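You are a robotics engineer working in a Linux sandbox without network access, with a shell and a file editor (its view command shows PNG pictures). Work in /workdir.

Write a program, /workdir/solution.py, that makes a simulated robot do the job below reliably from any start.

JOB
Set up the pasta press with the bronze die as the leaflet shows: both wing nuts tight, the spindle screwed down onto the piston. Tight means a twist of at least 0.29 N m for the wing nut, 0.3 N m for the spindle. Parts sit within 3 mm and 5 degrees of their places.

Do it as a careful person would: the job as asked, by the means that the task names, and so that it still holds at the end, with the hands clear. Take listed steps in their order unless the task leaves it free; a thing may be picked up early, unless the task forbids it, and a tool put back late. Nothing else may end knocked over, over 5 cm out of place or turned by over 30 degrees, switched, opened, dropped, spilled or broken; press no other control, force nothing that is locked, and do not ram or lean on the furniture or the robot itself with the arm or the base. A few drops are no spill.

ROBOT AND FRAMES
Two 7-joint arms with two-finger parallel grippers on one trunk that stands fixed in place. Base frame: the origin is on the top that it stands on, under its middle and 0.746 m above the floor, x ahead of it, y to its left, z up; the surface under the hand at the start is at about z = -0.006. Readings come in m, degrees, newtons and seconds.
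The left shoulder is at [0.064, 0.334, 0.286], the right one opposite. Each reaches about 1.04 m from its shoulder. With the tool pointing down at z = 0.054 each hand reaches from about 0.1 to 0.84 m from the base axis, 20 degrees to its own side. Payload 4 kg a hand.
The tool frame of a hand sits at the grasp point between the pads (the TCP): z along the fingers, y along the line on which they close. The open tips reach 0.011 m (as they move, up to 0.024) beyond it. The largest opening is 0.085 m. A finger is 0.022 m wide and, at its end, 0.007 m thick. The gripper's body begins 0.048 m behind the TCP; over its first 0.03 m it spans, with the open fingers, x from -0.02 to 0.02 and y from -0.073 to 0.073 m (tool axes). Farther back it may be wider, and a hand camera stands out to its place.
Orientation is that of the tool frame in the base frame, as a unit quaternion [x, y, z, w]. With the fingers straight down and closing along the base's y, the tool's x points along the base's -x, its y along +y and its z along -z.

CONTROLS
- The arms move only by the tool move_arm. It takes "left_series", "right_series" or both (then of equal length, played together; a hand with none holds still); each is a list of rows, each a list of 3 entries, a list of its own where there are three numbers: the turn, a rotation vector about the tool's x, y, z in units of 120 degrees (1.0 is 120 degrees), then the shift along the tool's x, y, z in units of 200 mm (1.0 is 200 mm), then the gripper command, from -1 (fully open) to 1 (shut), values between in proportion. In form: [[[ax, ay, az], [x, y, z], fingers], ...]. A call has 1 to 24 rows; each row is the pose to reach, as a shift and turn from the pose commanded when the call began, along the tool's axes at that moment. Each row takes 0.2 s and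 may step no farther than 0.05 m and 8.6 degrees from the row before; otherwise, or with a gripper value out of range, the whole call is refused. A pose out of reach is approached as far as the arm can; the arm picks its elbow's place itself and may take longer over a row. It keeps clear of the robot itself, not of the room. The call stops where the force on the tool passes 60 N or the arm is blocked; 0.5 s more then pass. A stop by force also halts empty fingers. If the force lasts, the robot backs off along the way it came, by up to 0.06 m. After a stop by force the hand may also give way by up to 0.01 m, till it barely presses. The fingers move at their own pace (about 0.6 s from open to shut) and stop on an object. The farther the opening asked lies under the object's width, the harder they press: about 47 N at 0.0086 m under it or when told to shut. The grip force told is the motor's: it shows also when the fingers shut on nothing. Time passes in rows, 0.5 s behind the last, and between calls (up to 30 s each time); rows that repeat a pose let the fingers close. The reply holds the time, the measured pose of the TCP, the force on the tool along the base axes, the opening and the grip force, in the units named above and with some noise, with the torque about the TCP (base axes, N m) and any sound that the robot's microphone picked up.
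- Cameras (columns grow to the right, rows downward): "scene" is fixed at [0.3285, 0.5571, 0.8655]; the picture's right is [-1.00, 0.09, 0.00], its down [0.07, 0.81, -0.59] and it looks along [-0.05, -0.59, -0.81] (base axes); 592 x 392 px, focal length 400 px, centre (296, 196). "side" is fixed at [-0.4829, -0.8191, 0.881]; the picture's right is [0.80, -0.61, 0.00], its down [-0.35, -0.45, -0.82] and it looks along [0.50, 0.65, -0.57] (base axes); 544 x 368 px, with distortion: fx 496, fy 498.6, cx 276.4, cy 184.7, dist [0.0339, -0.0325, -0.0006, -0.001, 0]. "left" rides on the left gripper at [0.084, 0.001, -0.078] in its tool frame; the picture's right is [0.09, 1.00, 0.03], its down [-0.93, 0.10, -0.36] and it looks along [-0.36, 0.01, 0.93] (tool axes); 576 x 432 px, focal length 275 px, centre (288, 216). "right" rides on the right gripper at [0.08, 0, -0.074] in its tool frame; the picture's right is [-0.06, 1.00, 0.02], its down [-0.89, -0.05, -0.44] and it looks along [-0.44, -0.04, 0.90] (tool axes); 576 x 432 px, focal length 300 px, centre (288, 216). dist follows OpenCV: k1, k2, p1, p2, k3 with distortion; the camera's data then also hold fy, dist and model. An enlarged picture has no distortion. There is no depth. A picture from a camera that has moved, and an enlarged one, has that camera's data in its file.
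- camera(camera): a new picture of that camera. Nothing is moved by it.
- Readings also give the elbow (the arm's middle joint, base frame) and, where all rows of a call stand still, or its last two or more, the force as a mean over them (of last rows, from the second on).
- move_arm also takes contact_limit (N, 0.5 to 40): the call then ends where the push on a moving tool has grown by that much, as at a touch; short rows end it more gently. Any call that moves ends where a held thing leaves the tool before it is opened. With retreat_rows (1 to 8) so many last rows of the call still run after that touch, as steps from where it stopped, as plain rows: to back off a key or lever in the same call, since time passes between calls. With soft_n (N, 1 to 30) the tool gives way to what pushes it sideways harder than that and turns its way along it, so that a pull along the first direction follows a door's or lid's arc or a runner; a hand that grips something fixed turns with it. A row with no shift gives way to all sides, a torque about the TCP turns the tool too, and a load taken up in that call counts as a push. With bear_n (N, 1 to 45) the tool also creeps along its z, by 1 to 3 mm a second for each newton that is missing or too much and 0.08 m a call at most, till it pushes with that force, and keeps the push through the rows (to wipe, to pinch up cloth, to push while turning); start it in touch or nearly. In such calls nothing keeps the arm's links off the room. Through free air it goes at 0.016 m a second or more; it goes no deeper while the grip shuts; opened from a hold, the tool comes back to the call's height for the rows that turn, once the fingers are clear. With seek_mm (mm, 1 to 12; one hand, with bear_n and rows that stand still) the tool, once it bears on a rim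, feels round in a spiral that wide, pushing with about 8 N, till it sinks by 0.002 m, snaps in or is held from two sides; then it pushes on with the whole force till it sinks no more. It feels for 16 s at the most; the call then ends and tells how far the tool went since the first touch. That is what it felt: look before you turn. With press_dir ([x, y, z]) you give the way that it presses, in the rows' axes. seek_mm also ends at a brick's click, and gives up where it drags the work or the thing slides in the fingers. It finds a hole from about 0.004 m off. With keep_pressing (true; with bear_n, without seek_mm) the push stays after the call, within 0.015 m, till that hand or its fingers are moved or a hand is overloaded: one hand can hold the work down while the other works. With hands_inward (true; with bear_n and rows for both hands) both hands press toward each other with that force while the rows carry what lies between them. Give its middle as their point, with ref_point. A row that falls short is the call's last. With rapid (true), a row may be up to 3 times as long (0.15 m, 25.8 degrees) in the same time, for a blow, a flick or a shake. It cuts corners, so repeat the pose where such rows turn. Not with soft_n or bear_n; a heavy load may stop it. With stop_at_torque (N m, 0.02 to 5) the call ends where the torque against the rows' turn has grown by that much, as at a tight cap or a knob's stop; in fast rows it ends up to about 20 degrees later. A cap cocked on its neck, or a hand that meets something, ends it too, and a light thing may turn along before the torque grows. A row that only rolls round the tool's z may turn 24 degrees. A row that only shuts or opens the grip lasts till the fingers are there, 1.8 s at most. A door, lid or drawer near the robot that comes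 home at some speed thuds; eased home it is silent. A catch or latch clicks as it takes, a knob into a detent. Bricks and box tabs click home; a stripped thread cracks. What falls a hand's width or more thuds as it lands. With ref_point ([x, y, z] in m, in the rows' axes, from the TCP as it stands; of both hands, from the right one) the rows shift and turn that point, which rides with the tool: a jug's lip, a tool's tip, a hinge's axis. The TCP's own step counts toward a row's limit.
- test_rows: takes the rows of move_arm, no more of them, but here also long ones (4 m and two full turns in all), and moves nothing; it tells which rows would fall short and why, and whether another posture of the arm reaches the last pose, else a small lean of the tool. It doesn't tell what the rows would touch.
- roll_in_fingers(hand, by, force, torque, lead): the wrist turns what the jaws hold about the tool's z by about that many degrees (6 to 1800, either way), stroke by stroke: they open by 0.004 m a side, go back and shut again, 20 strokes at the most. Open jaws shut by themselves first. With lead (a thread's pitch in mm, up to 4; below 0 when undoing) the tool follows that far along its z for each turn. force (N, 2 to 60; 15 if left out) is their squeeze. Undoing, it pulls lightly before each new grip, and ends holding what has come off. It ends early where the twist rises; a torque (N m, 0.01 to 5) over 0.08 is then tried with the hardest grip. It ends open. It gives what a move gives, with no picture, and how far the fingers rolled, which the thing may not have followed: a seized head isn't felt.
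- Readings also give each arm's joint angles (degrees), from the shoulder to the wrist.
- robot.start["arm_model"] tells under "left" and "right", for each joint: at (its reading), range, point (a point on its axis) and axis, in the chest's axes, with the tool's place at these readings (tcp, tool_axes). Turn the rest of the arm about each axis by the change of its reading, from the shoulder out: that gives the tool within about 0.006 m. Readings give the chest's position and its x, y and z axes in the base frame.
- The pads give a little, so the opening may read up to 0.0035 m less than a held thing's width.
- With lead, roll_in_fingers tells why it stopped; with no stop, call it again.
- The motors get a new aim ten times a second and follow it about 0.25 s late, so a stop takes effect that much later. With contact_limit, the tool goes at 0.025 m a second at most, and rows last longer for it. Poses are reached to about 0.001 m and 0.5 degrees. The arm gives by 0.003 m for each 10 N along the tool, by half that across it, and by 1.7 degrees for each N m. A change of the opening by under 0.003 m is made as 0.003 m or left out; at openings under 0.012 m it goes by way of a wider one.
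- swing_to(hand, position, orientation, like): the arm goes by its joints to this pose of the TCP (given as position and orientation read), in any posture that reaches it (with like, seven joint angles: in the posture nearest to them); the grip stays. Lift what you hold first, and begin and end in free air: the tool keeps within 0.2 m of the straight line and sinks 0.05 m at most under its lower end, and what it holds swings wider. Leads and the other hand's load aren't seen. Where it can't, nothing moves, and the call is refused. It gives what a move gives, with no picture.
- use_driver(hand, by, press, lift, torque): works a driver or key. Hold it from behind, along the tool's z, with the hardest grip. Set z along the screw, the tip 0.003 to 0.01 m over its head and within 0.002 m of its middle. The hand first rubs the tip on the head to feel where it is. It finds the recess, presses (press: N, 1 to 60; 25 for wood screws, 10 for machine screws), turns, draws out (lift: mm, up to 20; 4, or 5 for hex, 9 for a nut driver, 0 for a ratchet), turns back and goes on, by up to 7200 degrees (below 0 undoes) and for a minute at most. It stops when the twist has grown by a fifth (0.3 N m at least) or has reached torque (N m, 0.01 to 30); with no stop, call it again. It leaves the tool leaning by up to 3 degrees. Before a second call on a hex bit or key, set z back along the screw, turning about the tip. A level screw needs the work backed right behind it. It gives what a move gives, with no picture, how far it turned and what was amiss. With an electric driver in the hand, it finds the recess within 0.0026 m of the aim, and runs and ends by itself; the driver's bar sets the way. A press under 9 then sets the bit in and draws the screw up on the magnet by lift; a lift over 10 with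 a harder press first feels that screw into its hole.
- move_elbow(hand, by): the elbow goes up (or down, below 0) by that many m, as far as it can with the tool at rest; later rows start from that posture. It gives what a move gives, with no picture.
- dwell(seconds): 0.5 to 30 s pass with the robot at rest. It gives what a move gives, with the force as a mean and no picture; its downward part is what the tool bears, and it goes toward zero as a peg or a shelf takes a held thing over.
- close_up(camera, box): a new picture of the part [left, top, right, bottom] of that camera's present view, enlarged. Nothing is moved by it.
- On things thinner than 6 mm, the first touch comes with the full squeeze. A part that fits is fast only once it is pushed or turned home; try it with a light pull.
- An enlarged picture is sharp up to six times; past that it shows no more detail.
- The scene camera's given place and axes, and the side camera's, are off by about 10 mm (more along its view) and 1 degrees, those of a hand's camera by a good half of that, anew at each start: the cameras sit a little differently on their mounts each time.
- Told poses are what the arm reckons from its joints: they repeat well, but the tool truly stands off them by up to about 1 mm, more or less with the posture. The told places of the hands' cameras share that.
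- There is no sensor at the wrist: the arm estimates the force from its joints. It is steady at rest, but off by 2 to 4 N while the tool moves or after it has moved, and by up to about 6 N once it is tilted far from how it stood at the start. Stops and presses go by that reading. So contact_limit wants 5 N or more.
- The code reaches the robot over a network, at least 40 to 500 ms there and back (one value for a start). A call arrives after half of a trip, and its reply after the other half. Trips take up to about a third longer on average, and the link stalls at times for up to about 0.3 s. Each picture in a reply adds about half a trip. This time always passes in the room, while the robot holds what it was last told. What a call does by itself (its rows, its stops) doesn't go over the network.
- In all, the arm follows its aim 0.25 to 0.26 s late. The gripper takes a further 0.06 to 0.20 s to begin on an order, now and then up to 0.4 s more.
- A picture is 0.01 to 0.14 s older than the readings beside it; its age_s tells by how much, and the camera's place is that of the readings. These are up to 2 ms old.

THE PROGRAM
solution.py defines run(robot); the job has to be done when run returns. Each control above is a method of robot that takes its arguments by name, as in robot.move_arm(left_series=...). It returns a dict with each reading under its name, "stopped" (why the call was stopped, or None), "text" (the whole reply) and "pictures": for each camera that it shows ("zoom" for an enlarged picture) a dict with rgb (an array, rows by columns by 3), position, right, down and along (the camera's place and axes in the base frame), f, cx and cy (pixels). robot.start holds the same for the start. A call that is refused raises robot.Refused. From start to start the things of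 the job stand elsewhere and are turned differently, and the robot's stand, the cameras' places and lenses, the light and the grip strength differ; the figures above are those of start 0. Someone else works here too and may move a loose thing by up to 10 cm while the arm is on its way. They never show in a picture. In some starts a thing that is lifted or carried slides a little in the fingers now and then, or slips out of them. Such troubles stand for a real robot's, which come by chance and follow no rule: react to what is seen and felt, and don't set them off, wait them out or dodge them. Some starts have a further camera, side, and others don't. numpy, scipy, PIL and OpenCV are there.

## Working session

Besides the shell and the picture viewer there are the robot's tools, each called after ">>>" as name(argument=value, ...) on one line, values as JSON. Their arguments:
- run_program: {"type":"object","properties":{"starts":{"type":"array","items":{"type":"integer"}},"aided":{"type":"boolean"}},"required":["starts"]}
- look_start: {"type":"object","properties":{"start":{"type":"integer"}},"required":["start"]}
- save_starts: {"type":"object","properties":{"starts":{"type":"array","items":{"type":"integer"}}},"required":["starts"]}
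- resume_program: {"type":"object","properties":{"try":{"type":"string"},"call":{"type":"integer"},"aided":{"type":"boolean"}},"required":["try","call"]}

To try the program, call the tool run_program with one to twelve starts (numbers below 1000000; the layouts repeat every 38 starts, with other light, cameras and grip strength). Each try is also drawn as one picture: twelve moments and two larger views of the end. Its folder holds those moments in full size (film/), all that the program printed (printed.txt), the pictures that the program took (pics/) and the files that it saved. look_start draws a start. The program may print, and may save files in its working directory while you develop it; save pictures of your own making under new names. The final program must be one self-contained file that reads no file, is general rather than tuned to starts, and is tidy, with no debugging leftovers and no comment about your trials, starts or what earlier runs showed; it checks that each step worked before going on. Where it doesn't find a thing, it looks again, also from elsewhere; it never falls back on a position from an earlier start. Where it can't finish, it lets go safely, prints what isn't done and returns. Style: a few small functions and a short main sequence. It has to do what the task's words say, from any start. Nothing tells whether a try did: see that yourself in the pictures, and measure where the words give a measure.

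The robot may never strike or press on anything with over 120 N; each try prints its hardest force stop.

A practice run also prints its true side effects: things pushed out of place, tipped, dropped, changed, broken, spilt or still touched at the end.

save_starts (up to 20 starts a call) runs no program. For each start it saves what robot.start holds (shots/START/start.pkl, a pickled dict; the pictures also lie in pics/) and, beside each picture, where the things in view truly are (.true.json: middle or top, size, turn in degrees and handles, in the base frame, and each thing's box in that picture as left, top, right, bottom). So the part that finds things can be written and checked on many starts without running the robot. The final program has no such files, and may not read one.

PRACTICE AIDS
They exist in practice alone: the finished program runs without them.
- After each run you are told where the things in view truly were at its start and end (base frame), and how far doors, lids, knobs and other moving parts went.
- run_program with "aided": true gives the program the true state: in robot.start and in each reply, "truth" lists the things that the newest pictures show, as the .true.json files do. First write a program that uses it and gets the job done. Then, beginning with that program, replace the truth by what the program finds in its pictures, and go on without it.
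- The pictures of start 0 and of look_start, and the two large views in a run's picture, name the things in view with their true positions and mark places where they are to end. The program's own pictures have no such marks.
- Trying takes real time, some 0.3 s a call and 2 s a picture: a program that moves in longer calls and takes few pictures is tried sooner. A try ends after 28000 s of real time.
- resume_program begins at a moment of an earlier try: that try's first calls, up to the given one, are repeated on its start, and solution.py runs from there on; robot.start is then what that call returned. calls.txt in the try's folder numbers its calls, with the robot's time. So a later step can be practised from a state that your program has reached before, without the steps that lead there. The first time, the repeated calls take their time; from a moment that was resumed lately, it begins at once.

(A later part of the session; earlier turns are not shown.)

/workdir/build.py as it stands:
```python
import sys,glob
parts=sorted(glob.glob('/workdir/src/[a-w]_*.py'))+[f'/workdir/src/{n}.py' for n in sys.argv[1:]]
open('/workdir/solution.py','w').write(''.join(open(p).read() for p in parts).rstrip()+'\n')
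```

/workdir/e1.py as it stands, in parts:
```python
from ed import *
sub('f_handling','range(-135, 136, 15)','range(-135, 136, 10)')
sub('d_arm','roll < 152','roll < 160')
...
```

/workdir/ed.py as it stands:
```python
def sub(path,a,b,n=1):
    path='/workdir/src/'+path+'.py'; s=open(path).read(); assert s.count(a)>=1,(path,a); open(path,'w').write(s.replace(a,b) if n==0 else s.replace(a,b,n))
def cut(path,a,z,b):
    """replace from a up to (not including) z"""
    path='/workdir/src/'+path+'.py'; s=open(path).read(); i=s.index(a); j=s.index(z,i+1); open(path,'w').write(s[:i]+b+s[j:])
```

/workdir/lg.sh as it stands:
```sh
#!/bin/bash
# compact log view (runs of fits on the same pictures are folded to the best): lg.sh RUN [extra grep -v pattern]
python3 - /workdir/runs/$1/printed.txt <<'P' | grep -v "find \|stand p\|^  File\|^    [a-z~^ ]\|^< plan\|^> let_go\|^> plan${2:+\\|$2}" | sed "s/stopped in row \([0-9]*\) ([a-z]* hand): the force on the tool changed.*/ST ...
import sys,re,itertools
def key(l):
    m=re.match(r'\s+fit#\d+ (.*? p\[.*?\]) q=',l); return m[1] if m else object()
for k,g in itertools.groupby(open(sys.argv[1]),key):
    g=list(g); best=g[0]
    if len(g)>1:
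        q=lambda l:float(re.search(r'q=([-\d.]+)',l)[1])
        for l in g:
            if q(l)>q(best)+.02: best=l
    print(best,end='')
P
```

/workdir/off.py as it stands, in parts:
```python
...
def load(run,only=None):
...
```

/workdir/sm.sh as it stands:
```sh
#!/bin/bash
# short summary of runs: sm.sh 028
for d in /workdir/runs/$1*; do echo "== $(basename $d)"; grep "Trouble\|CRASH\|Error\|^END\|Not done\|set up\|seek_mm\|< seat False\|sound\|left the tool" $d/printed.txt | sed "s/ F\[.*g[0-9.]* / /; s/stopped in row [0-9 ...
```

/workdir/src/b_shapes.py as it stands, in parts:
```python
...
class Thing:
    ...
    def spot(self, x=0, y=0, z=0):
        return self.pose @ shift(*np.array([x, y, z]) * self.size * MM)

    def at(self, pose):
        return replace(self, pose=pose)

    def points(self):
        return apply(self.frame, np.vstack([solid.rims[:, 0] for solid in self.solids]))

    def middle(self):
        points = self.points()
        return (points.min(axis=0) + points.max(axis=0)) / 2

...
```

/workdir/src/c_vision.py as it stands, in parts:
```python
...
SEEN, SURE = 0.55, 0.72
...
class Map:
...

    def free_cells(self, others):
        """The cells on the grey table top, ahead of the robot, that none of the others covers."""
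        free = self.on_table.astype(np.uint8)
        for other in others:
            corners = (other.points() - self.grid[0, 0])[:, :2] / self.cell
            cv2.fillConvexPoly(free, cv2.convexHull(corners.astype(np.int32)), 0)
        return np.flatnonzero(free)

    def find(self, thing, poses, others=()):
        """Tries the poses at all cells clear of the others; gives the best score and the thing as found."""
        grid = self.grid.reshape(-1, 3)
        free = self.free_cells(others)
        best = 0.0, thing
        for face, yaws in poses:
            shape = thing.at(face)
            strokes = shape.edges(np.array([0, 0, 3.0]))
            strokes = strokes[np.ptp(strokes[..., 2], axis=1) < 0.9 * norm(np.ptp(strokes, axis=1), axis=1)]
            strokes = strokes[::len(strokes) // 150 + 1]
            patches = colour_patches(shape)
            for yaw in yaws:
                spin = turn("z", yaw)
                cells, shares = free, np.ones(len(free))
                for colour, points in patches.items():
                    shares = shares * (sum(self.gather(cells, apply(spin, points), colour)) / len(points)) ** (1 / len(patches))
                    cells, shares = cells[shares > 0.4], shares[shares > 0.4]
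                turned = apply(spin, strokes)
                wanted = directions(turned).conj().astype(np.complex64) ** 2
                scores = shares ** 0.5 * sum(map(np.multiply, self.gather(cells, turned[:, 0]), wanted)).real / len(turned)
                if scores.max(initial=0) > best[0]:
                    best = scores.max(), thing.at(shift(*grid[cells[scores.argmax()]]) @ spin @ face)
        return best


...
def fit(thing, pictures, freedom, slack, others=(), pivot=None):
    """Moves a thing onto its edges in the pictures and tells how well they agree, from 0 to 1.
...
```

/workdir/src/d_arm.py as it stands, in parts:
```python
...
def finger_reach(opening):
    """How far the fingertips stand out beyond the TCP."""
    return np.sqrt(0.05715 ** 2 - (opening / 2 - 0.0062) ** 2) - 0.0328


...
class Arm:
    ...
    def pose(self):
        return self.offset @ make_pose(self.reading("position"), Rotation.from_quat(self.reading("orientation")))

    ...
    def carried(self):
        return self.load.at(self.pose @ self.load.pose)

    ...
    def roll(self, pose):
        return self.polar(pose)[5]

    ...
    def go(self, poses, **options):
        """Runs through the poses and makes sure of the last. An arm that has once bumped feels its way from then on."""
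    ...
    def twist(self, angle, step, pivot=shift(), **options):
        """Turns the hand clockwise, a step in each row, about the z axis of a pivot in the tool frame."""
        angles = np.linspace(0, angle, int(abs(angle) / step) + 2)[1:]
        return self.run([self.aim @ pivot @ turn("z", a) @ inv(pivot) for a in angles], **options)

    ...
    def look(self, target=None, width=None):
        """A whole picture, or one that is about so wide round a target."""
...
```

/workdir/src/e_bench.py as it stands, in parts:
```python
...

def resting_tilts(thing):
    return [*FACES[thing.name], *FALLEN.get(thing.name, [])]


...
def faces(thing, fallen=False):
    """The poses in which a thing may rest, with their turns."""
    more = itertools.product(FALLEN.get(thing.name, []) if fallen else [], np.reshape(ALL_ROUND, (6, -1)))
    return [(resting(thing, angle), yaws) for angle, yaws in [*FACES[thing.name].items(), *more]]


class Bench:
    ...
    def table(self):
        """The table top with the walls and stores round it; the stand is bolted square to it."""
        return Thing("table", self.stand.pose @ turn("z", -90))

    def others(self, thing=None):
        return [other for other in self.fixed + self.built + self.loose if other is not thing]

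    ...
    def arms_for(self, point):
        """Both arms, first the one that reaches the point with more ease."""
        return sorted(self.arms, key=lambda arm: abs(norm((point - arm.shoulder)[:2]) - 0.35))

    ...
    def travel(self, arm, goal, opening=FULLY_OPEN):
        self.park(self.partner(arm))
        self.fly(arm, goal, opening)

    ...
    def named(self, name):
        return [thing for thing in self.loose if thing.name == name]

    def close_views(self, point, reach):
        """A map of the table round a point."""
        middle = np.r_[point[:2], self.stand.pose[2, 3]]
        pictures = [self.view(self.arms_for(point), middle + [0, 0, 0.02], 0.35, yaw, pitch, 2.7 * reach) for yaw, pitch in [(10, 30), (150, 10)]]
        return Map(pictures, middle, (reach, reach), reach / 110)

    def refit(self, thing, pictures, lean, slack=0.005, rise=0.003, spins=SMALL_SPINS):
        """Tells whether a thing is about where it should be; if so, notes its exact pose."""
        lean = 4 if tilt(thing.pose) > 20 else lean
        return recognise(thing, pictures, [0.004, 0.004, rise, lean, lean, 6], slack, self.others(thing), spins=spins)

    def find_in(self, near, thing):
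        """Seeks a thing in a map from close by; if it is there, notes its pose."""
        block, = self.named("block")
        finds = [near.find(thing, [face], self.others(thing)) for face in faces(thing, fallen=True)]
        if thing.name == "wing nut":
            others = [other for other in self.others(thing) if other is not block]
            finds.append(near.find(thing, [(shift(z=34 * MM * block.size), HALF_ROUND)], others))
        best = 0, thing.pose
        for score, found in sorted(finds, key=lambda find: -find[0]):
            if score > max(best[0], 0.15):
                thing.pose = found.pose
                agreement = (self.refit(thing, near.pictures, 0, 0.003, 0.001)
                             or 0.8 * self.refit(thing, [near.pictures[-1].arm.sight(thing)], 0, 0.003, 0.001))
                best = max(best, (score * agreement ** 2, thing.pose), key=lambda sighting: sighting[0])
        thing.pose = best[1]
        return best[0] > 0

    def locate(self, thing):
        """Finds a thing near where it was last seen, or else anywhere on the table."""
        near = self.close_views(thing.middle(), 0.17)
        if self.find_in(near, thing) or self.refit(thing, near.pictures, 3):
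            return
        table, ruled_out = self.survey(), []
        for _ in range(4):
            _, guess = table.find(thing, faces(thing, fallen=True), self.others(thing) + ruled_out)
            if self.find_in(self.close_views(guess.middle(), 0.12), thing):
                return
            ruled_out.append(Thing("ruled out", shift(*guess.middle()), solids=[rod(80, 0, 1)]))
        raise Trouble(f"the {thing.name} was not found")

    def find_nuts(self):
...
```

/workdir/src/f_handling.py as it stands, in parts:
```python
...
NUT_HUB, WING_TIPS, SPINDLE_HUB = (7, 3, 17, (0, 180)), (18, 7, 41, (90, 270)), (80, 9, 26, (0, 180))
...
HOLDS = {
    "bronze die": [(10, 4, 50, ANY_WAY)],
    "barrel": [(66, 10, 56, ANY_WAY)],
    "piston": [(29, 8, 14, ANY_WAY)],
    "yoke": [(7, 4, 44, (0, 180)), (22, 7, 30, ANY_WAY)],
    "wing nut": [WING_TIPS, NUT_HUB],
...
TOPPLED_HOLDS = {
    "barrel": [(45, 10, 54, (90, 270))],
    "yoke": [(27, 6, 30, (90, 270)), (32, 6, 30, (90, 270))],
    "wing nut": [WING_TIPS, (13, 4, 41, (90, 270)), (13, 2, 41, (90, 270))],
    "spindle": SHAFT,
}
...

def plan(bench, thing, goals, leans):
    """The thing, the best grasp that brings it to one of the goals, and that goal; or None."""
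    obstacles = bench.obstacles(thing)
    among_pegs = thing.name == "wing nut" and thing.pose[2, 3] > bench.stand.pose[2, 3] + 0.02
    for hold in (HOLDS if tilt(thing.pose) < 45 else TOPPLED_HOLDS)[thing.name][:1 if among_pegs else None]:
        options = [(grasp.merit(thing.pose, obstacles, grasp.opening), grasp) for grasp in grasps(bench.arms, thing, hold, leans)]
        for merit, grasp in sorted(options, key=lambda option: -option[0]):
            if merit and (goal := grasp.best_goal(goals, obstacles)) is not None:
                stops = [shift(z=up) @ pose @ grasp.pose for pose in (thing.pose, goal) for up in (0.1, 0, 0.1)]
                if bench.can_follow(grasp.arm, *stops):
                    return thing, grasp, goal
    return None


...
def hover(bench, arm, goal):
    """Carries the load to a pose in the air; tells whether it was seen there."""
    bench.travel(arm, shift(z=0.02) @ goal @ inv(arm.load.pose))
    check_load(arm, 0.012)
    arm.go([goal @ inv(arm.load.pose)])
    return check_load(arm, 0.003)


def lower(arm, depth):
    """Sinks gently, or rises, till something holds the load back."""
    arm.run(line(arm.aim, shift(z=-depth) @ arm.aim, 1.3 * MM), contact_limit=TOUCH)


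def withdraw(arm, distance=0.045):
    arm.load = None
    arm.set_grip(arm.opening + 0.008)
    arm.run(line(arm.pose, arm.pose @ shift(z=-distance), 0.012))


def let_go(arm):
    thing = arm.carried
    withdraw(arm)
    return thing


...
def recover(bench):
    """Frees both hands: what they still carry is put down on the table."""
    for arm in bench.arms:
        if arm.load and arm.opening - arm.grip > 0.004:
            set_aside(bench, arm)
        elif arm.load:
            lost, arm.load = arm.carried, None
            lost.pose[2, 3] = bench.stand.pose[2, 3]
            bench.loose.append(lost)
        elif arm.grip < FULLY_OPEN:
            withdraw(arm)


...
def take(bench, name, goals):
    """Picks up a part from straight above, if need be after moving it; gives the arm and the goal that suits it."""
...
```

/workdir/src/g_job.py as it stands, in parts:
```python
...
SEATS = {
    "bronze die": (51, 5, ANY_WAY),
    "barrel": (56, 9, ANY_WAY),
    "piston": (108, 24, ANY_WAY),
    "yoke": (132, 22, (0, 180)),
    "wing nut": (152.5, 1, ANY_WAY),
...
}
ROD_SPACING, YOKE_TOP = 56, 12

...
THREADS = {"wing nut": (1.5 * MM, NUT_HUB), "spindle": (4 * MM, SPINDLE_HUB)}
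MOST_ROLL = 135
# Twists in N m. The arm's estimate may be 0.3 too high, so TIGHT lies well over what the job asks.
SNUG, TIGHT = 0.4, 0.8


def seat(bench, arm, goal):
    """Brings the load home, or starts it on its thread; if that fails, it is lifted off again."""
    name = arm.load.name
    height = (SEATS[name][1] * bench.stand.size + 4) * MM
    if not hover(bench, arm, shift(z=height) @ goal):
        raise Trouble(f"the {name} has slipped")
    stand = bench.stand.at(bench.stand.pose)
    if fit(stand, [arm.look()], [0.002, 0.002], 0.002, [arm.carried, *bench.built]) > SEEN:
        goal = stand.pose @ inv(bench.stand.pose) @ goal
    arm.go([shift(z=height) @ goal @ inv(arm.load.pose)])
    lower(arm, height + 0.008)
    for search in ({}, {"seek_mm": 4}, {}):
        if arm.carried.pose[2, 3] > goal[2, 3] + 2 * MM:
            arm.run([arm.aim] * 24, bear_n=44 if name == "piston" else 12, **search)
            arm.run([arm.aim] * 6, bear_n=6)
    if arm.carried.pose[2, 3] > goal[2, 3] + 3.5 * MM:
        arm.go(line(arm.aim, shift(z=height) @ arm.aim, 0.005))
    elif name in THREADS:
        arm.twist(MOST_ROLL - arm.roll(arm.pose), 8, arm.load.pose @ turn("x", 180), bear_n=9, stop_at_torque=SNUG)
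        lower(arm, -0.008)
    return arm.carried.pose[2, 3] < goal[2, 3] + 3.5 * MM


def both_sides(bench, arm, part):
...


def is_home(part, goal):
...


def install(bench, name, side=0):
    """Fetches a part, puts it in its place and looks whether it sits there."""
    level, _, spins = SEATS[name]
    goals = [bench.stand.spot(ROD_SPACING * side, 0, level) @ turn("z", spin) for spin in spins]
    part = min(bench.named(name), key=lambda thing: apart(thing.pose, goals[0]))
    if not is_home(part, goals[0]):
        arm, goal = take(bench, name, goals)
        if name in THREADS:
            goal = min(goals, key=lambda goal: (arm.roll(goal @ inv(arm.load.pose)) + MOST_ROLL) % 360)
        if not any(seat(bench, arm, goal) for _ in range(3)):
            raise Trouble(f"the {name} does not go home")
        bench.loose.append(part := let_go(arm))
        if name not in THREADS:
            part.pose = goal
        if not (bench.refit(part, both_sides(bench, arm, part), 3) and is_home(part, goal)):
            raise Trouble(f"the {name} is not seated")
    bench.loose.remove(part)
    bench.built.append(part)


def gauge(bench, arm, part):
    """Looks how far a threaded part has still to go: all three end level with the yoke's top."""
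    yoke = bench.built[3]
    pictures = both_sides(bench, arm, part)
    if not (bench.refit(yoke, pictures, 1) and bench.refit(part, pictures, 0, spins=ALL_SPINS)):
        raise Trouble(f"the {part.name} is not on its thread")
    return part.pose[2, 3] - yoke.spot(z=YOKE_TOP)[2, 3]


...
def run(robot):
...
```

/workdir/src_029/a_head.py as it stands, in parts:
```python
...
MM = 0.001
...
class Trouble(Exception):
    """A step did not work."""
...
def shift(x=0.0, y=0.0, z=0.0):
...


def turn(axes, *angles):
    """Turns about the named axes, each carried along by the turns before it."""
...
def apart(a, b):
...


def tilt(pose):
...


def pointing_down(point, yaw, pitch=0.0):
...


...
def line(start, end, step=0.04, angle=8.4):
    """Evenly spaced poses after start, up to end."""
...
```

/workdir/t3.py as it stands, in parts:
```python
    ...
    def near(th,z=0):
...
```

```bash
cd /workdir
python3 - <<'E'
from ed import *
cut('c_vision','''    def free_cells(self, others):''','''        best = 0.0, thing
''','''    def covered(self, things):
        mask = np.zeros(self.grid.shape[:2], np.uint8)
        for thing in things:
            corners = (thing.points() - self.grid[0, 0])[:, :2] / self.cell
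            cv2.fillConvexPoly(mask, cv2.convexHull(corners.astype(np.int32)), 1)
        return mask > 0

    def find(self, thing, poses, others=(), support=None):
        """Tries the poses all over the table or the support, clear of the others; gives the best score and the thing as found."""
        grid = self.grid.reshape(-1, 3)
        free = np.flatnonzero((self.covered([support]) if support else self.on_table) & ~self.covered(others))
''')
cut('e_bench','''    def find_in(self, near, thing):''','''        best = 0, thing.pose
''','''    def refit_along(self, thing, pictures, rises):
        """Tells whether a thing is where it should be, if perhaps higher or lower; if so, notes its exact pose."""
        start, sightings = thing.pose, [(0, thing.pose)]
        for rise in rises:
            thing.pose = shift(z=rise) @ start
            sightings.append((self.refit(thing, pictures, 3), thing.pose))
        agreement, thing.pose = max(sightings, key=lambda sighting: sighting[0])
        return agreement > 0

    def guesses(self, near, thing, supports):
        """The best find in a map for each way in which a thing may lie on the table or on one of the supports."""
        for face, yaws in faces(thing, fallen=True):
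            yield near.find(thing, [(face, yaws)], self.others(thing))
            for support in supports:
                top = support.spot(z=TOPS[support.name])[2, 3]
                higher = [other for other in self.others(thing) if other.pose[2, 3] > top - 3 * MM]
                yield near.find(thing, [(shift(z=top - near.floor) @ face, yaws)], higher, support)

    def find_in(self, near, thing, supports=()):
        """Seeks a thing in a map from close by; if it is there, notes its pose."""
        finds = self.guesses(near, thing, [*self.named("block"), *supports])
''')
sub('e_bench','''

def resting_tilts(''','''
# The level of the flat top on which another thing may lie.
TOPS = {"block": 34, "stand": 56, "barrel": 76, "yoke": 12}


def resting_tilts(''')
sub('e_bench','''        raise Trouble(f"the {thing.name} was not found")
''','''        near, press = self.close_views(self.stand.middle(), 0.15), [part for part in [self.stand, *self.built] if part.name in TOPS]
        if not (self.find_in(near, thing, press) or self.refit_along(thing, near.pictures, np.arange(-0.048, 0, 0.008))):
            raise Trouble(f"the {thing.name} was not found")
''')
sub('e_bench','or else anywhere on the table.','or else anywhere on the table or on the press.')
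sub('f_handling','''            lost, arm.load = arm.carried, None
            lost.pose[2, 3] = bench.stand.pose[2, 3]
            bench.loose.append(lost)
''','''            bench.loose.append(arm.carried)
            arm.load = None
''')
cut('f_handling','''    among_pegs = thing.name''','''        options = [''','''    for hold in holds(bench, thing):
''')
sub('f_handling','''def plan(bench, thing, goals, leans):''','''def holds(bench, thing):
    if tilt(thing.pose) > 45:
        return TOPPLED_HOLDS[thing.name]
    among_pegs = thing.name == "wing nut" and thing.pose[2, 3] > bench.stand.pose[2, 3] + 0.02
    return [WING_TIPS] if among_pegs else HOLDS[thing.name]


def plan(bench, thing, goals, leans):''')
sub('g_job','ROD_SPACING, YOKE_TOP = 56, 12','ROD_SPACING, PISTON_HEIGHT = 56, 36')
sub('g_job','z=YOKE_TOP','z=TOPS["yoke"]')
sub('g_job','''def seat(bench, arm, goal):''','''def press(arm, poses, force, **options):
    """Bears down through the poses, and eases off again."""
    arm.run(poses, bear_n=force, **options)
    arm.run([arm.aim] * 6, bear_n=6)


def seat(bench, arm, goal):''')
cut('g_job','''    for search in ({}, {"seek_mm": 4}, {}):''','''    if arm.carried.pose[2, 3] > goal[2, 3] + 3.5 * MM:''','''    for push in range(3):
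        if (rest := arm.carried.pose[2, 3] - goal[2, 3]) > 2 * MM:
            on_rim = push == 1 and rest > height - 9 * MM
            press(arm, [arm.aim] * 24, FIRM if name == "piston" else GENTLE, **({"seek_mm": 4} if on_rim else {}))
''')
sub('g_job','''SNUG, TIGHT = 0.4, 0.8
''','''SNUG, TIGHT = 0.4, 0.8

# Pushes in N.
GENTLE, FIRM = 12, 44
''')
cut('g_job','''def install(bench, name, side=0):''','''def gauge(''','''def put_in(bench, name, goals):
    """Fetches a part and leaves it at one of the goals; gives the arm and the part."""
    arm, goal = take(bench, name, goals)
    if name in THREADS:
        goal = min(goals, key=lambda goal: (arm.roll(goal @ inv(arm.load.pose)) + MOST_ROLL) % 360)
    if not any(seat(bench, arm, goal) for _ in range(3)):
        raise Trouble(f"the {name} does not go home")
    bench.loose.append(part := let_go(arm))
    if name not in THREADS:
        part.pose = goal
    return arm, part


def tamp(bench, piston, goal):
    """Presses a sticking piston home with the shut fingertips, leading its stem to the middle."""
    top = piston.spot(z=PISTON_HEIGHT)[:3, 3]
    arm = bench.arms_for(top)[0]
    bench.travel(arm, pointing_down(top + [0, 0, finger_reach(0) + 0.006], 120 * arm.sign), 0)
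    lower(arm, 0.012)
    press(arm, [shift(*share * (goal[:2, 3] - top[:2])) @ arm.aim for share in np.linspace(0, 1, 24)], FIRM)
    withdraw(arm)
    piston.pose = goal
    return arm, piston


def install(bench, name, side=0):
    """Puts a part in its place and looks whether it sits there."""
    level, dip, spins = SEATS[name]
    goals = [bench.stand.spot(ROD_SPACING * side, 0, level) @ turn("z", spin) for spin in spins]
    part = min(bench.named(name), key=lambda thing: apart(thing.pose, goals[0]))
    if not is_home(part, goals[0]):
        sticks = name == "piston" and apart(part.pose, goals[0]) < 0.9 * dip * MM
        arm, part = tamp(bench, part, goals[0]) if sticks else put_in(bench, name, goals)
        if not (bench.refit_along(part, both_sides(bench, arm, part), np.arange(0, dip, 8) * MM) and is_home(part, goals[0])):
            raise Trouble(f"the {name} is not seated")
    bench.loose.remove(part)
    bench.built.append(part)


''')
E
sed -n '/^def seat/,/^def both/p' src/g_job.py; cat state.py res.sh src/x_res.py src/x_topple.py src/x_jump.py multi.py
```

```text
def seat(bench, arm, goal):
    """Brings the load home, or starts it on its thread; if that fails, it is lifted off again."""
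    name = arm.load.name
    height = (SEATS[name][1] * bench.stand.size + 4) * MM
    if not hover(bench, arm, shift(z=height) @ goal):
        raise Trouble(f"the {name} has slipped")
    stand = bench.stand.at(bench.stand.pose)
    if fit(stand, [arm.look()], [0.002, 0.002], 0.002, [arm.carried, *bench.built]) > SEEN:
        goal = stand.pose @ inv(bench.stand.pose) @ goal
    arm.go([shift(z=height) @ goal @ inv(arm.load.pose)])
    lower(arm, height + 0.008)
    for push in range(3):
        if (rest := arm.carried.pose[2, 3] - goal[2, 3]) > 2 * MM:
            on_rim = push == 1 and rest > height - 9 * MM
            press(arm, [arm.aim] * 24, FIRM if name == "piston" else GENTLE, **({"seek_mm": 4} if on_rim else {}))
    if arm.carried.pose[2, 3] > goal[2, 3] + 3.5 * MM:
        arm.go(line(arm.aim, shift(z=height) @ arm.aim, 0.005))
    elif name in THREADS:
        arm.twist(MOST_ROLL - arm.roll(arm.pose), 8, arm.load.pose @ turn("x", 180), bear_n=9, stop_at_torque=SNUG)
        lower(arm, -0.008)
    return arm.carried.pose[2, 3] < goal[2, 3] + 3.5 * MM


def both_sides(bench, arm, part):
"""python3 state.py RUN CALL -> src/x_state.py (use bench=restore(robot) with resume_program)"""
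import sys,pickle,base64
D=pickle.load(open(f'/workdir/runs/{sys.argv[1]}/log.pkl','rb')); c=int(sys.argv[2]); st=D['start']
for p in st['pictures'].values(): p.pop('rgb',0)
open('/workdir/src/x_state.py','w').write(f"CALL={c}\nSTATE={base64.b64encode(pickle.dumps((D['snap'][c],st)))!r}\n")
#!/bin/bash
# res.sh RUN CALL FROM [TO]: build for resume_program at step FROM
cd /workdir; python3 state.py $1 $2 && echo "FROM,TO=$3,${4:-99}" >> src/x_state.py && python3 build.py x_state x_res dev
def run(robot):
    bench=restore(robot); steps=STEPS[FROM:TO]
    while steps and attempt(robot, bench, *steps[0][1:]): steps.pop(0)
    attempt(robot, bench, stand_clear)
    print([s[0] for s in steps])
def run(robot):
    bench=restore(robot)
    for a in bench.arms: a.last_aim=a.pose
    for name in NAMES:
        for k in range(3):
            try:
                recover(bench)
                thing=max(bench.named(name),key=lambda t:tilt(t.pose)) if not k else bench.named(name)[-1]
                bench.locate(thing)
                for _ in range(3):
                    if tilt(thing.pose)<20: break
                    t0=time.time(); thing,grasp,goal=first(stopovers(bench,thing))
                    if not thing: raise Trouble('no plan')
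                    print('##',name,V(thing.pose),'grasp',V(grasp.pose),'goal',V(goal),round(time.time()-t0))
                    pick(bench,thing,grasp); put_down(bench,grasp.arm,goal); thing=bench.loose[-1]
                bench.locate(thing); print('## now',name,V(thing.pose)); break
            except Trouble as t: print('## Trouble:',name,str(t)[:120])
    attempt(robot,bench,recover); attempt(robot,bench,stand_clear)
def run(robot):
    global STATE
    STATE=STATES[min(STATES,key=lambda k:norm(np.array(k)-robot.start['left_position']))]
    bench=restore(robot)
    for arm in bench.arms: arm.swing(bench.rest(arm))
    def tru(arm,name):
        r=robot.camera(camera=arm.side); print('##  truth',[(t['centre'],t['yaw'],t['tilt'],t['foot_top_z']) for t in r['truth'] if name in t['name']])
    for name in ('piston','wing nut','yoke','barrel'):
        for lean in (0,25,45,55):
            try:
                thing=bench.named(name)[-1]
                move=next(filter(None,(plan(bench,thing,[shift(z=.13)@p@turn('x',lean) for p in up],range(-20,21,20)) for up in free_spots(bench,thing))),None)
                if not move: print('## no plan',name,lean); continue
                _,grasp,goal=move; arm=grasp.arm
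                pick(bench,thing,grasp)
                bench.travel(arm,goal@inv(arm.load.pose))
                arm.set_grip(FULLY_OPEN); arm.run([arm.aim]*15)
                recover(bench); thing=bench.named(name)[-1]
                print('## dropped',name,lean,'c',SPY.n)
                try: bench.locate(thing)
                finally: tru(arm if apart(arm.pose,bench.rest(arm))>.03 else bench.partner(arm),name)
                print('##  found',thing.middle().round(3),V(thing.pose),'c',SPY.n); snap()
                if tilt(thing.pose)>20: break
            except Trouble as t:
                print('## Trouble:',str(t)[:100])
                try:
                    recover(bench)
                    for thing in bench.named(name): bench.locate(thing)
                except Trouble as t: print('## Trouble:',str(t)[:100]); break
    try: stand_clear(bench)
    except Trouble as t: print('Trouble:',t)
    snap(); print('## last call',SPY.n)
import pickle,sys,base64
M={}
for a in sys.argv[1:-2]:
    run,call=a.split(':'); D=pickle.load(open(f'runs/{run}/log.pkl','rb')); st=D['start']
    st['pictures']={k:{a:b for a,b in v.items() if a!='rgb'} for k,v in st['pictures'].items()}
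    M[tuple(st['left_position'])]=base64.b64encode(pickle.dumps((D['snap'][int(call)],st))).decode()
open('src/x_state.py','w').write(f"STATES={M!r}\nCALL=0\nFROM,TO={sys.argv[-2]},{sys.argv[-1]}\n")
```

```bash
cd /workdir; python3 - <<'E'
from ed import *
cut('g_job','def seat(bench, arm, goal):','def both_sides(','''def line_up(bench, arm, goal, height):
    """Holds the load at that height over its goal, by a look at both; gives the goal as seen from there."""
    if not hover(bench, arm, shift(z=height) @ goal):
        raise Trouble(f"the {arm.load.name} has slipped")
    stand = bench.stand.at(bench.stand.pose)
    if fit(stand, [arm.look()], [0.002, 0.002], 0.002, [arm.carried, *bench.built]) > SEEN:
        goal = stand.pose @ inv(bench.stand.pose) @ goal
    arm.go([shift(z=height) @ goal @ inv(arm.load.pose)])
    return goal


def seat(bench, arm, goal):
    """Brings the load home, or starts it on its thread; if that fails, it is lifted off again.

    A piston that sticks on its way is left there, as it would lift the barrel.
    """
    def rest():
        return arm.carried.pose[2, 3] - goal[2, 3]

    name = arm.load.name
    dip = SEATS[name][1] * bench.stand.size * MM
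    force, leeway = (FIRM, 0.8 * dip) if name == "piston" else (GENTLE, 3.5 * MM)
    goal = line_up(bench, arm, goal, dip + 4 * MM)
    lower(arm, dip + 12 * MM)
    for push in range(3):
        if rest() > 2 * MM:
            search = {"seek_mm": 4} if push == 1 and rest() > 0.8 * dip else {}
            press(arm, [arm.aim] * 24, force, **search)
    if rest() > leeway:
        arm.go(line(arm.aim, shift(z=dip + 4 * MM) @ arm.aim, 0.005))
    elif name in THREADS:
        arm.twist(MOST_ROLL - arm.roll(arm.pose), 8, arm.load.pose @ turn("x", 180), bear_n=9, stop_at_torque=SNUG)
        lower(arm, -0.008)
    return rest() < leeway


''')
sub('g_job','GENTLE, FIRM = 12, 44','GENTLE, FIRM = 12, 45')
E
./res.sh 041_start41 288 3 4
```

```text
(no output)
```

>>> resume_program(try="041_start41", call=288)

```text
start 41: the program ran to its end; ended at 484 s after 24 calls; force stops 0; side effects: none; picture: runs/042_start41/film.png
truly, at the start (base frame, m): bronze die middle [0.214, 0.377, 0.0], turned 8.0 degrees; loaded barrel middle [0.344, 0.187, 0.029], turned 168.0 degrees; piston middle [0.43, 0.34, 0.01], turned 29.0 degrees; yoke middle [0.058, -0.134, 0.007], turned 164.0 degrees; wing nut middle [0.34, -0.152, 0.036], turned 151.0 degrees; wing nut middle [0.329, -0.232, 0.036], turned -33.0 degrees; spindle middle [0.318, 0.096, 0.004], turned -131.0 degrees; leaflet middle [0.561, -0.024, 0.133], turned -93.0 degrees; parts block middle [0.343, -0.16, 0.013], turned -92.0 degrees; steel ribbon die middle [0.333, 0.303, 0.0], turned -130.0 degrees
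truly, at the end (base frame, m): bronze die middle [0.229, 0.072, 0.048], turned -7.0 degrees; loaded barrel middle [0.229, 0.072, 0.082], turned 143.0 degrees; piston middle [0.229, 0.072, 0.112], turned -26.0 degrees; yoke middle [0.058, -0.134, 0.007], turned 164.0 degrees; wing nut middle [0.34, -0.152, 0.036], turned 151.0 degrees; wing nut middle [0.329, -0.232, 0.036], turned -33.0 degrees; spindle middle [0.318, 0.096, 0.004], turned -131.0 degrees; flour bag middle [0.584, -0.351, 0.098]; flour bag middle [0.551, -0.526, 0.098]; parts block middle [0.343, -0.16, 0.013], turned -92.0 degrees; steel ribbon die middle [0.333, 0.303, 0.0], turned -130.0 degrees
```

```bash
cd /workdir; ./lg.sh $(ls runs | tail -1) | head -40
```

```text
> install c288 t0 r352 piston
 c294 t450 l cl [226.8 74.7 154.4 y-60.2 t179.7] F[0.6, -1.4, 1.4] T[0.29, 0.05, 0.09] w0.0 g36.3 STOP9
 c295 t456 l {'bear_n': 45} [228.6 72.2 152.2 y-60.2 t179.5] F[-6.8, 6.1, 45.6] T[0.44, 0.34, 0.06] w0.0 g36.2 
 c296 t458 l {'bear_n': 6} [228.9 72.4 152.3 y-60.2 t179.7] F[-2.1, -1.7, 6.8] T[0.19, 0.11, 0.06] w0.0 g35.6 
 SHORT c298 left want [229.1 72.5 197.3 y-59.7 t179.7] is [228.6 72.9 195.4 y-59.7 t179.7] q[ 36. 10. -23. 120. 5. 51. -3.] model[ 57. 8. 0. 120. 0. 51. 3.] F[-2.2 -3.3 -
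 fit#0 piston p[0, 1] q=0.83 [228.6 72.2 94.9 y87.5 t0.1] moved [-0.3 -0.3 0.3]
[]
BUILT bronze die [-0.3 -0.5 51. ] 0.1
BUILT barrel [-0.1 -0.6 56. ] 0.1
BUILT piston [ -0.3 0.3 108.4] 0.1
END c312 t484 r402 cpu3 mem116
```

```bash
cd /workdir; python3 build.py dev
```

```text
(no output)
```

>>> run_program(starts=[53,43,45,46,47,48,49,50])

```text
start 53: the program ran to its end; ended at 1580 s after 903 calls; force stops 0; side effects: none; picture: runs/043_start53/film.png
truly, at the start (base frame, m): bronze die middle [0.405, 0.001, 0.002], turned -31.0 degrees; loaded barrel middle [0.304, 0.269, 0.032], turned -168.0 degrees; piston middle [0.473, 0.266, 0.013], turned 164.0 degrees; yoke middle [0.152, -0.205, 0.01], turned -133.0 degrees; wing nut middle [0.393, -0.293, 0.039], turned -124.0 degrees; wing nut middle [0.43, -0.328, 0.039], turned 179.0 degrees; spindle middle [0.289, -0.252, 0.006], turned 100.0 degrees; leaflet middle [0.616, -0.071, 0.13], turned -88.0 degrees; parts block middle [0.414, -0.283, 0.016], turned -90.0 degrees; steel ribbon die middle [0.398, 0.105, 0.002], turned -140.0 degrees; flour bag middle [0.661, -0.483, 0.095]
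truly, at the end (base frame, m): loaded barrel middle [0.303, -0.055, 0.087], turned 144.0 degrees; piston middle [0.303, -0.055, 0.118], turned 101.0 degrees; yoke middle [0.303, -0.055, 0.138], turned 87.0 degrees; wing nut middle [0.3, -0.109, 0.146], turned 167.0 degrees; wing nut middle [0.306, 0.0, 0.146], turned 84.0 degrees; spindle middle [0.303, -0.055, 0.18], turned 148.0 degrees; flour bag middle [0.604, -0.638, 0.095]; flour bag middle [0.661, -0.483, 0.095]; parts block middle [0.414, -0.283, 0.016], turned -90.0 degrees

start 43: the program ran to its end; ended at 1558 s after 872 calls; force stops 0; side effects: none; picture: runs/043_start43/film.png
truly, at the start (base frame, m): bronze die middle [0.196, 0.18, 0.007], turned -25.0 degrees; loaded barrel middle [0.53, 0.296, 0.037], turned -63.0 degrees; piston middle [0.377, 0.342, 0.018], turned -166.0 degrees; yoke middle [0.449, 0.013, 0.015], turned 38.0 degrees; wing nut middle [0.406, -0.207, 0.045], turned 176.0 degrees; wing nut middle [0.407, -0.262, 0.045], turned -146.0 degrees; spindle middle [0.206, -0.241, 0.011], turned -175.0 degrees; steel ribbon die middle [0.408, 0.258, 0.007], turned -43.0 degrees; parts block middle [0.426, -0.192, 0.021], turned -91.0 degrees; leaflet middle [0.655, -0.052, 0.125], turned -94.0 degrees
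truly, at the end (base frame, m): bronze die middle [0.33, 0.049, 0.057], turned -57.0 degrees; loaded barrel middle [0.33, 0.048, 0.092], turned -109.0 degrees; piston middle [0.33, 0.048, 0.124], turned 148.0 degrees; yoke middle [0.33, 0.049, 0.144], turned 88.0 degrees; wing nut middle [0.331, 0.104, 0.153], turned 92.0 degrees; wing nut middle [0.328, -0.006, 0.152], turned 147.0 degrees; spindle middle [0.33, 0.049, 0.186], turned -84.0 degrees; parts block middle [0.426, -0.192, 0.021], turned -91.0 degrees; steel ribbon die middle [0.408, 0.258, 0.007], turned -43.0 degrees

start 45: the program ran to its end; ended at 1850 s after 1088 calls; force stops 0; side effects: none; picture: runs/043_start45/film.png
truly, at the start (base frame, m): bronze die middle [0.225, 0.227, 0.001], turned -72.0 degrees; loaded barrel middle [0.166, 0.327, 0.03], turned -172.0 degrees; piston middle [0.451, 0.298, 0.011], turned -70.0 degrees; yoke middle [0.152, -0.083, 0.008], turned 9.0 degrees; wing nut middle [0.296, -0.256, 0.037], turned -51.0 degrees; wing nut middle [0.279, -0.302, 0.037], turned -48.0 degrees; spindle middle [0.399, -0.033, 0.004], turned 60.0 degrees; leaflet middle [0.602, 0.032, 0.134], turned -95.0 degrees; parts block middle [0.288, -0.252, 0.014], turned -101.0 degrees; flour bag middle [0.629, -0.361, 0.089]; steel ribbon die middle [0.393, 0.215, 0.001], turned -39.0 degrees
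truly, at the end (base frame, m): bronze die middle [0.279, 0.05, 0.049], turned -98.0 degrees; loaded barrel middle [0.28, 0.049, 0.083], turned 126.0 degrees; piston middle [0.279, 0.049, 0.113], turned -121.0 degrees; yoke middle [0.279, 0.05, 0.132], turned -96.0 degrees; wing nut middle [0.284, 0.102, 0.141], turned -124.0 degrees; wing nut middle [0.273, -0.003, 0.14], turned -179.0 degrees; spindle middle [0.279, 0.05, 0.173], turned -107.0 degrees; flour bag middle [0.629, -0.361, 0.089]; parts block middle [0.288, -0.252, 0.014], turned -101.0 degrees; flour bag middle [0.603, -0.589, 0.089]

start 46: the program ran to its end; ended at 1077 s after 697 calls; force stops 0; side effects: none; picture: runs/043_start46/film.png
truly, at the start (base frame, m): bronze die middle [0.146, -0.143, 0.005], turned -54.0 degrees; loaded barrel middle [0.361, 0.17, 0.037], turned -64.0 degrees; piston middle [0.077, 0.179, 0.016], turned -171.0 degrees; yoke middle [0.333, -0.098, 0.013], turned -75.0 degrees; wing nut middle [0.178, -0.332, 0.045], turned 23.0 degrees; wing nut middle [0.185, -0.386, 0.045], turned 141.0 degrees; spindle middle [0.361, 0.053, 0.009], turned -157.0 degrees; leaflet middle [0.556, 0.107, 0.141], turned -89.0 degrees; flour bag middle [0.571, -0.376, 0.096]; parts block middle [0.19, -0.31, 0.02], turned -84.0 degrees; steel ribbon die middle [0.278, 0.151, 0.005], turned -107.0 degrees
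truly, at the end (base frame, m): bronze die middle [0.226, 0.02, 0.058], turned -22.0 degrees; loaded barrel middle [0.226, 0.02, 0.094], turned -121.0 degrees; piston middle [0.225, 0.02, 0.127], turned -154.0 degrees; yoke middle [0.225, 0.02, 0.149], turned -88.0 degrees; wing nut middle [0.178, -0.332, 0.045], turned 23.0 degrees; wing nut middle [0.223, 0.077, 0.158], turned -159.0 degrees; spindle middle [0.359, 0.053, 0.009], turned -157.0 degrees; flour bag middle [0.571, -0.376, 0.096]; flour bag middle [0.611, -0.557, 0.096]; parts block middle [0.19, -0.31, 0.02], turned -84.0 degrees

start 47: the program ran to its end; ended at 867 s after 535 calls; force stops 0; side effects: none; picture: runs/043_start47/film.png
truly, at the start (base frame, m): bronze die middle [0.411, 0.272, 0.002], turned -133.0 degrees; loaded barrel middle [0.404, 0.023, 0.031], turned -114.0 degrees; piston middle [0.264, 0.312, 0.012], turned 36.0 degrees; yoke middle [0.164, 0.021, 0.01], turned 40.0 degrees; wing nut middle [0.345, -0.265, 0.038], turned -10.0 degrees; wing nut middle [0.338, -0.305, 0.038], turned -26.0 degrees; spindle middle [0.237, -0.325, 0.006], turned -134.0 degrees; leaflet middle [0.578, 0.075, 0.127], turned -96.0 degrees; flour bag middle [0.604, -0.418, 0.097]; steel ribbon die middle [0.337, 0.18, 0.002], turned -132.0 degrees; parts block middle [0.372, -0.246, 0.015], turned -103.0 degrees
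truly, at the end (base frame, m): bronze die middle [0.279, 0.012, 0.05], turned -162.0 degrees; loaded barrel middle [0.477, 0.612, 0.023], turned 103.0 degrees; piston middle [0.264, 0.312, 0.012], turned 36.0 degrees; yoke middle [0.164, 0.021, 0.01], turned 40.0 degrees; wing nut middle [0.345, -0.265, 0.038], turned -10.0 degrees; wing nut middle [0.338, -0.305, 0.038], turned -26.0 degrees; spindle middle [0.237, -0.325, 0.006], turned -134.0 degrees; flour bag middle [0.604, -0.418, 0.097]; parts block middle [0.372, -0.246, 0.015], turned -103.0 degrees; flour bag middle [0.675, -0.587, 0.097]

start 48: the program ran to its end; ended at 1762 s after 1004 calls; force stops 0; side effects: none; picture: runs/043_start48/film.png
truly, at the start (base frame, m): bronze die middle [0.157, 0.087, 0.005], turned -55.0 degrees; loaded barrel middle [0.141, 0.472, 0.035], turned -25.0 degrees; piston middle [0.48, 0.272, 0.015], turned -28.0 degrees; yoke middle [0.149, -0.104, 0.013], turned -75.0 degrees; wing nut middle [0.446, -0.159, 0.042], turned 80.0 degrees; wing nut middle [0.452, -0.234, 0.042], turned 4.0 degrees; spindle middle [0.265, -0.222, 0.009], turned 56.0 degrees; parts block middle [0.431, -0.158, 0.018], turned -80.0 degrees; leaflet middle [0.61, -0.01, 0.126], turned -90.0 degrees; steel ribbon die middle [0.337, 0.319, 0.005], turned -122.0 degrees; flour bag middle [0.679, -0.332, 0.1], turned -84.0 degrees; flour bag middle [0.605, -0.479, 0.1], turned -39.0 degrees
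truly, at the end (base frame, m): bronze die middle [0.283, 0.094, 0.054], turned -84.0 degrees; loaded barrel middle [0.283, 0.093, 0.09], turned 133.0 degrees; piston middle [0.283, 0.093, 0.121], turned -63.0 degrees; yoke middle [0.283, 0.094, 0.141], turned -91.0 degrees; wing nut middle [0.284, 0.148, 0.149], turned -122.0 degrees; wing nut middle [0.282, 0.039, 0.149], turned 19.0 degrees; spindle middle [0.283, 0.094, 0.183], turned 64.0 degrees; flour bag middle [0.605, -0.479, 0.1], turned -39.0 degrees; parts block middle [0.431, -0.158, 0.018], turned -80.0 degrees; flour bag middle [0.679, -0.332, 0.1], turned -84.0 degrees; steel ribbon die middle [0.337, 0.319, 0.005], turned -122.0 degrees

start 49: the program ran to its end; ended at 1951 s after 1056 calls; force stops 0; side effects: none; picture: runs/043_start49/film.png
truly, at the start (base frame, m): bronze die middle [0.197, 0.371, 0.002], turned 83.0 degrees; loaded barrel middle [0.243, 0.051, 0.033], turned -89.0 degrees; piston middle [0.473, 0.292, 0.013], turned 83.0 degrees; yoke middle [0.307, -0.121, 0.01], turned -45.0 degrees; wing nut middle [0.468, -0.199, 0.04], turned -135.0 degrees; wing nut middle [0.5, -0.258, 0.04], turned 46.0 degrees; spindle middle [0.224, -0.257, 0.006], turned -40.0 degrees; steel ribbon die middle [0.426, 0.2, 0.002], turned -51.0 degrees; parts block middle [0.472, -0.212, 0.016], turned -73.0 degrees; leaflet middle [0.644, 0.012, 0.131], turned -95.0 degrees
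truly, at the end (base frame, m): bronze die middle [0.322, 0.062, 0.053], turned 52.0 degrees; loaded barrel middle [0.323, 0.062, 0.089], turned -37.0 degrees; piston middle [0.323, 0.061, 0.12], turned 33.0 degrees; yoke middle [0.322, 0.062, 0.141], turned -91.0 degrees; wing nut middle [0.323, 0.118, 0.15], turned -169.0 degrees; wing nut middle [0.321, 0.007, 0.15], turned 146.0 degrees; spindle middle [0.322, 0.062, 0.184], turned 136.0 degrees; flour bag middle [0.652, -0.365, 0.092], turned -79.0 degrees; parts block middle [0.472, -0.212, 0.016], turned -73.0 degrees; flour bag middle [0.679, -0.525, 0.092], turned -58.0 degrees

start 50: the program ran to its end; ended at 1950 s after 909 calls; force stops 0; side effects: none; picture: runs/043_start50/film.png
truly, at the start (base frame, m): bronze die middle [0.393, -0.128, -0.002], turned 83.0 degrees; loaded barrel middle [0.273, 0.074, 0.027], turned 166.0 degrees; piston middle [0.211, 0.163, 0.009], turned -84.0 degrees; yoke middle [0.105, -0.144, 0.006], turned 62.0 degrees; wing nut middle [0.282, -0.41, 0.034], turned -97.0 degrees; wing nut middle [0.268, -0.481, 0.034], turned -152.0 degrees; spindle middle [0.443, -0.335, 0.002], turned -165.0 degrees; parts block middle [0.26, -0.405, 0.011], turned -78.0 degrees; leaflet middle [0.623, -0.094, 0.122], turned -92.0 degrees; flour bag middle [0.647, -0.577, 0.089], turned -85.0 degrees; steel ribbon die middle [0.354, -0.051, -0.002], turned -40.0 degrees
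truly, at the end (base frame, m): bronze die middle [0.287, -0.198, 0.046], turned 99.0 degrees; loaded barrel middle [0.287, -0.198, 0.08], turned 152.0 degrees; piston middle [0.288, -0.198, 0.11], turned -128.0 degrees; yoke middle [0.287, -0.198, 0.129], turned 91.0 degrees; wing nut middle [0.288, -0.25, 0.137], turned -53.0 degrees; wing nut middle [0.286, -0.146, 0.137], turned 23.0 degrees; spindle middle [0.287, -0.198, 0.169], turned -157.0 degrees; flour bag middle [0.647, -0.577, 0.089], turned -85.0 degrees; flour bag middle [0.691, -0.729, 0.089], turned -101.0 degrees
```

```bash
cd /workdir; ./sm.sh 043 | grep -v "left the tool; the commanded pose is now the  *$" | cut -c1-230
```

```text
== 043_start43
The press is set up.
END c872 t1558 r1579 cpu152 mem331
6.82 3.12 0.73 0.59 7.08 3.24 0.87 0.20 -0.26 0.56 0.29 14.65 4.54 1.01 0.81 
bronze die [ 0.5 -0.3 51.2] 0.2;barrel [ 0. -0.7 56.3] 0.2;piston [ -0.3 -1.5 108.3] 0.3;yoke [ 0.6 -0.3 132.3] 0.2;wing nut [ 56. 0. 144.7] 0.0;wing nut [-55.8 0.1 143.9] 0.0;spindle [ 0.6 -0.3 145.1] 0.0;
== 043_start45
Trouble: the barrel is not seated
< seat False
The press is set up.
END c1088 t1850 r1934 cpu265 mem338
5.58 2.43 0.98 0.56 5.80 2.64 0.80 0.63 0.43 -0.24 0.47 0.04 14.73 5.40 1.33 0.93 
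bronze die [-0.2 -0.4 51.2] 0.1;barrel [ 0.4 -0.8 56.1] 0.2;piston [ -1.1 -0.7 108.2] 0.4;yoke [ -0.2 -0. 131.7] 0.2;wing nut [ 55.9 0.2 144.8] 0.0;wing nut [-56.6 -0.2 144. ] 0.0;spindle [ -0.2 0. 144.6] 0.0;
== 043_start46
Trouble: the left arm stopped:  the held thing left the tool; the commanded pose is now the measured one
Trouble: the left arm stopped:  the held thing left the tool; the commanded pose is now the measured one
Trouble: the right arm stopped:  the held thing left the tool; the commanded pose is now the measured one
   c335 t440 r {} [313.9 -189.6 210.8 yaw 104.3 tilt 179.8] left the tool; the commanded pose is now the {'heard': 'thud'}
Trouble: the right arm stopped:  the held thing left the tool; the commanded pose is now the measured one
Trouble: the wing nut cannot be gripped
Trouble: the wing nut cannot be gripped
Trouble: the wing nut cannot be gripped
Trouble: the wing nut cannot be gripped
Trouble: the wing nut cannot be gripped
Trouble: the wing nut cannot be gripped
Trouble: the wing nut cannot be gripped
Trouble: the wing nut cannot be gripped
Not done: start the second wing nut; tighten the second wing nut; tighten the first wing nut; start the spindle; tighten the spindle
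END c697 t1077 r1178 cpu276 mem326
5.51 2.27 0.64 0.26 
bronze die [-0.4 -0. 51.2] 0.1;barrel [-0.4 -0.3 56. ] 0.1;piston [ 0.6 -0.4 108.4] 0.3;yoke [ 0.1 0.3 132.8] 0.7;wing nut [ 55.9 -0. 145. ] 0.0;
== 043_start47
Trouble: the stand was not found
   c193 t234 l {} [406.6 225.0 211.6 yaw -19.7 tilt 179.6] left the tool; the commanded pose is now the  {'heard': 'thud'}
Trouble: the left arm stopped:  the held thing left the tool; the commanded pose is now the measured one
Trouble: the left arm stopped:  the held thing left the tool; the commanded pose is now the measured one
Trouble: the barrel cannot be gripped
Trouble: the barrel cannot be gripped
Trouble: the barrel cannot be gripped
Trouble: the barrel cannot be gripped
Trouble: the barrel cannot be gripped
Trouble: the barrel cannot be gripped
Trouble: the barrel cannot be gripped
Not done: put on the barrel; push in the piston; put on the yoke; start the first wing nut; run down the first wing nut; start the second wing nut; ti
END c535 t845 r1118 cpu393 mem349

bronze die [ 0.1 0.1 51.2] 0.3;
== 043_start48
Trouble: the right arm stopped:  the held thing left the tool; the commanded pose is now the measured one
   c210 t286 l {} [385.1 65.0 270.2 yaw -36.1 tilt 179.7] left the tool; the commanded pose is now the  {'heard': 'thud'}
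Trouble: the left arm stopped:  the held thing left the tool; the commanded pose is now the measured one
Trouble: the left arm stopped:  the held thing left the tool; the commanded pose is now the measured one
   c315 t448 l {} [434.6 201.7 184.6 yaw -23.5 tilt 179.9] left the tool; the commanded pose is now the  {'heard': 'thud'}
Trouble: the left arm stopped:  the held thing left the tool; the commanded pose is now the measured one
Trouble: the spindle is no longer where it was
Trouble: the spindle is no longer where it was
The press is set up.
END c1004 t1762 r1706 cpu250 mem327
5.06 2.36 0.92 0.25 4.97 2.52 0.82 0.17 -0.41 0.19 0.10 11.70 4.08 1.23 0.73 
bronze die [ 0.5 1.1 49.2] 2.4;barrel [-0.6 0.6 55.8] 0.1;piston [ -1.1 0.1 107.9] 0.3;yoke [ 0.4 0.5 131.8] 0.1;wing nut [ 55.8 0.2 143.6] 0.0;wing nut [-56.2 0.3 143.5] 0.0;spindle [ 0.4 0.4 144.5] 0.0;
== 043_start49
   c184 t245 r {} [251.7 52.2 210.6 yaw 20.7 tilt 179.7] left the tool; the commanded pose is now the {'heard': 'thud'}
Trouble: the right arm stopped:  the held thing left the tool; the commanded pose is now the measured one
   c239 t343 l {} [342.7 51.3 269.9 yaw -44.0 tilt 179.6] left the tool; the commanded pose is now the {'heard': 'thud'}
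Trouble: the left arm stopped:  the held thing left the tool; the commanded pose is now the measured one
The press is set up.
END c1056 t1951 r1866 cpu266 mem331
5.80 2.82 0.76 0.49 5.96 2.87 0.73 0.41 -0.02 0.54 0.05 11.34 3.85 1.18 1.11 
bronze die [ 0.2 -0.3 51.3] 0.0;barrel [ 0.6 -0.5 55.9] 0.1;piston [ -1.4 -0.6 107.8] 0.3;yoke [ -0.5 -0.2 131.1] 0.1;wing nut [ 55.8 0.2 143.1] 0.0;wing nut [-56. -0.1 143.8] 0.0;spindle [ -0.4 -0.2 144.2] 0.0;
== 043_start50
Trouble: the spindle is no longer where it was
The press is set up.
END c909 t1950 r1803 cpu185 mem344
5.82 2.99 0.77 0.66 0.30 6.11 2.95 1.01 0.29 -0.13 0.32 0.02 10.60 3.93 1.30 0.66 
bronze die [ 0.1 -0. 51.3] 0.3;barrel [ 0.1 -0.2 56.2] 0.2;piston [ -0.1 -1.2 108.5] 0.2;yoke [ -0.7 -0.7 132.6] 0.1;wing nut [ 56. -0.6 144.9] 0.0;wing nut [-56.4 -0.6 144.8] 0.0;spindle [ -0.4 -0.8 145.4] 0.0;
== 043_start53
Trouble: the piston is no longer where it was
The press is set up.
END c903 t1580 r1578 cpu180 mem328
5.49 2.28 1.07 0.54 5.57 2.50 0.70 0.68 0.37 -0.41 0.45 0.07 11.69 4.21 0.90 0.67 
bronze die [ 0.4 -0.1 51.3] 0.2;barrel [ 0.3 -0.5 56.2] 0.2;piston [ -0.4 -0.3 108.3] 0.0;yoke [ -0.2 0. 132.2] 0.1;wing nut [ 56.1 0.5 144.1] 0.0;wing nut [-55.9 0.7 144. ] 0.0;spindle [ -0.2 0.2 144.9] 0.0;
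```

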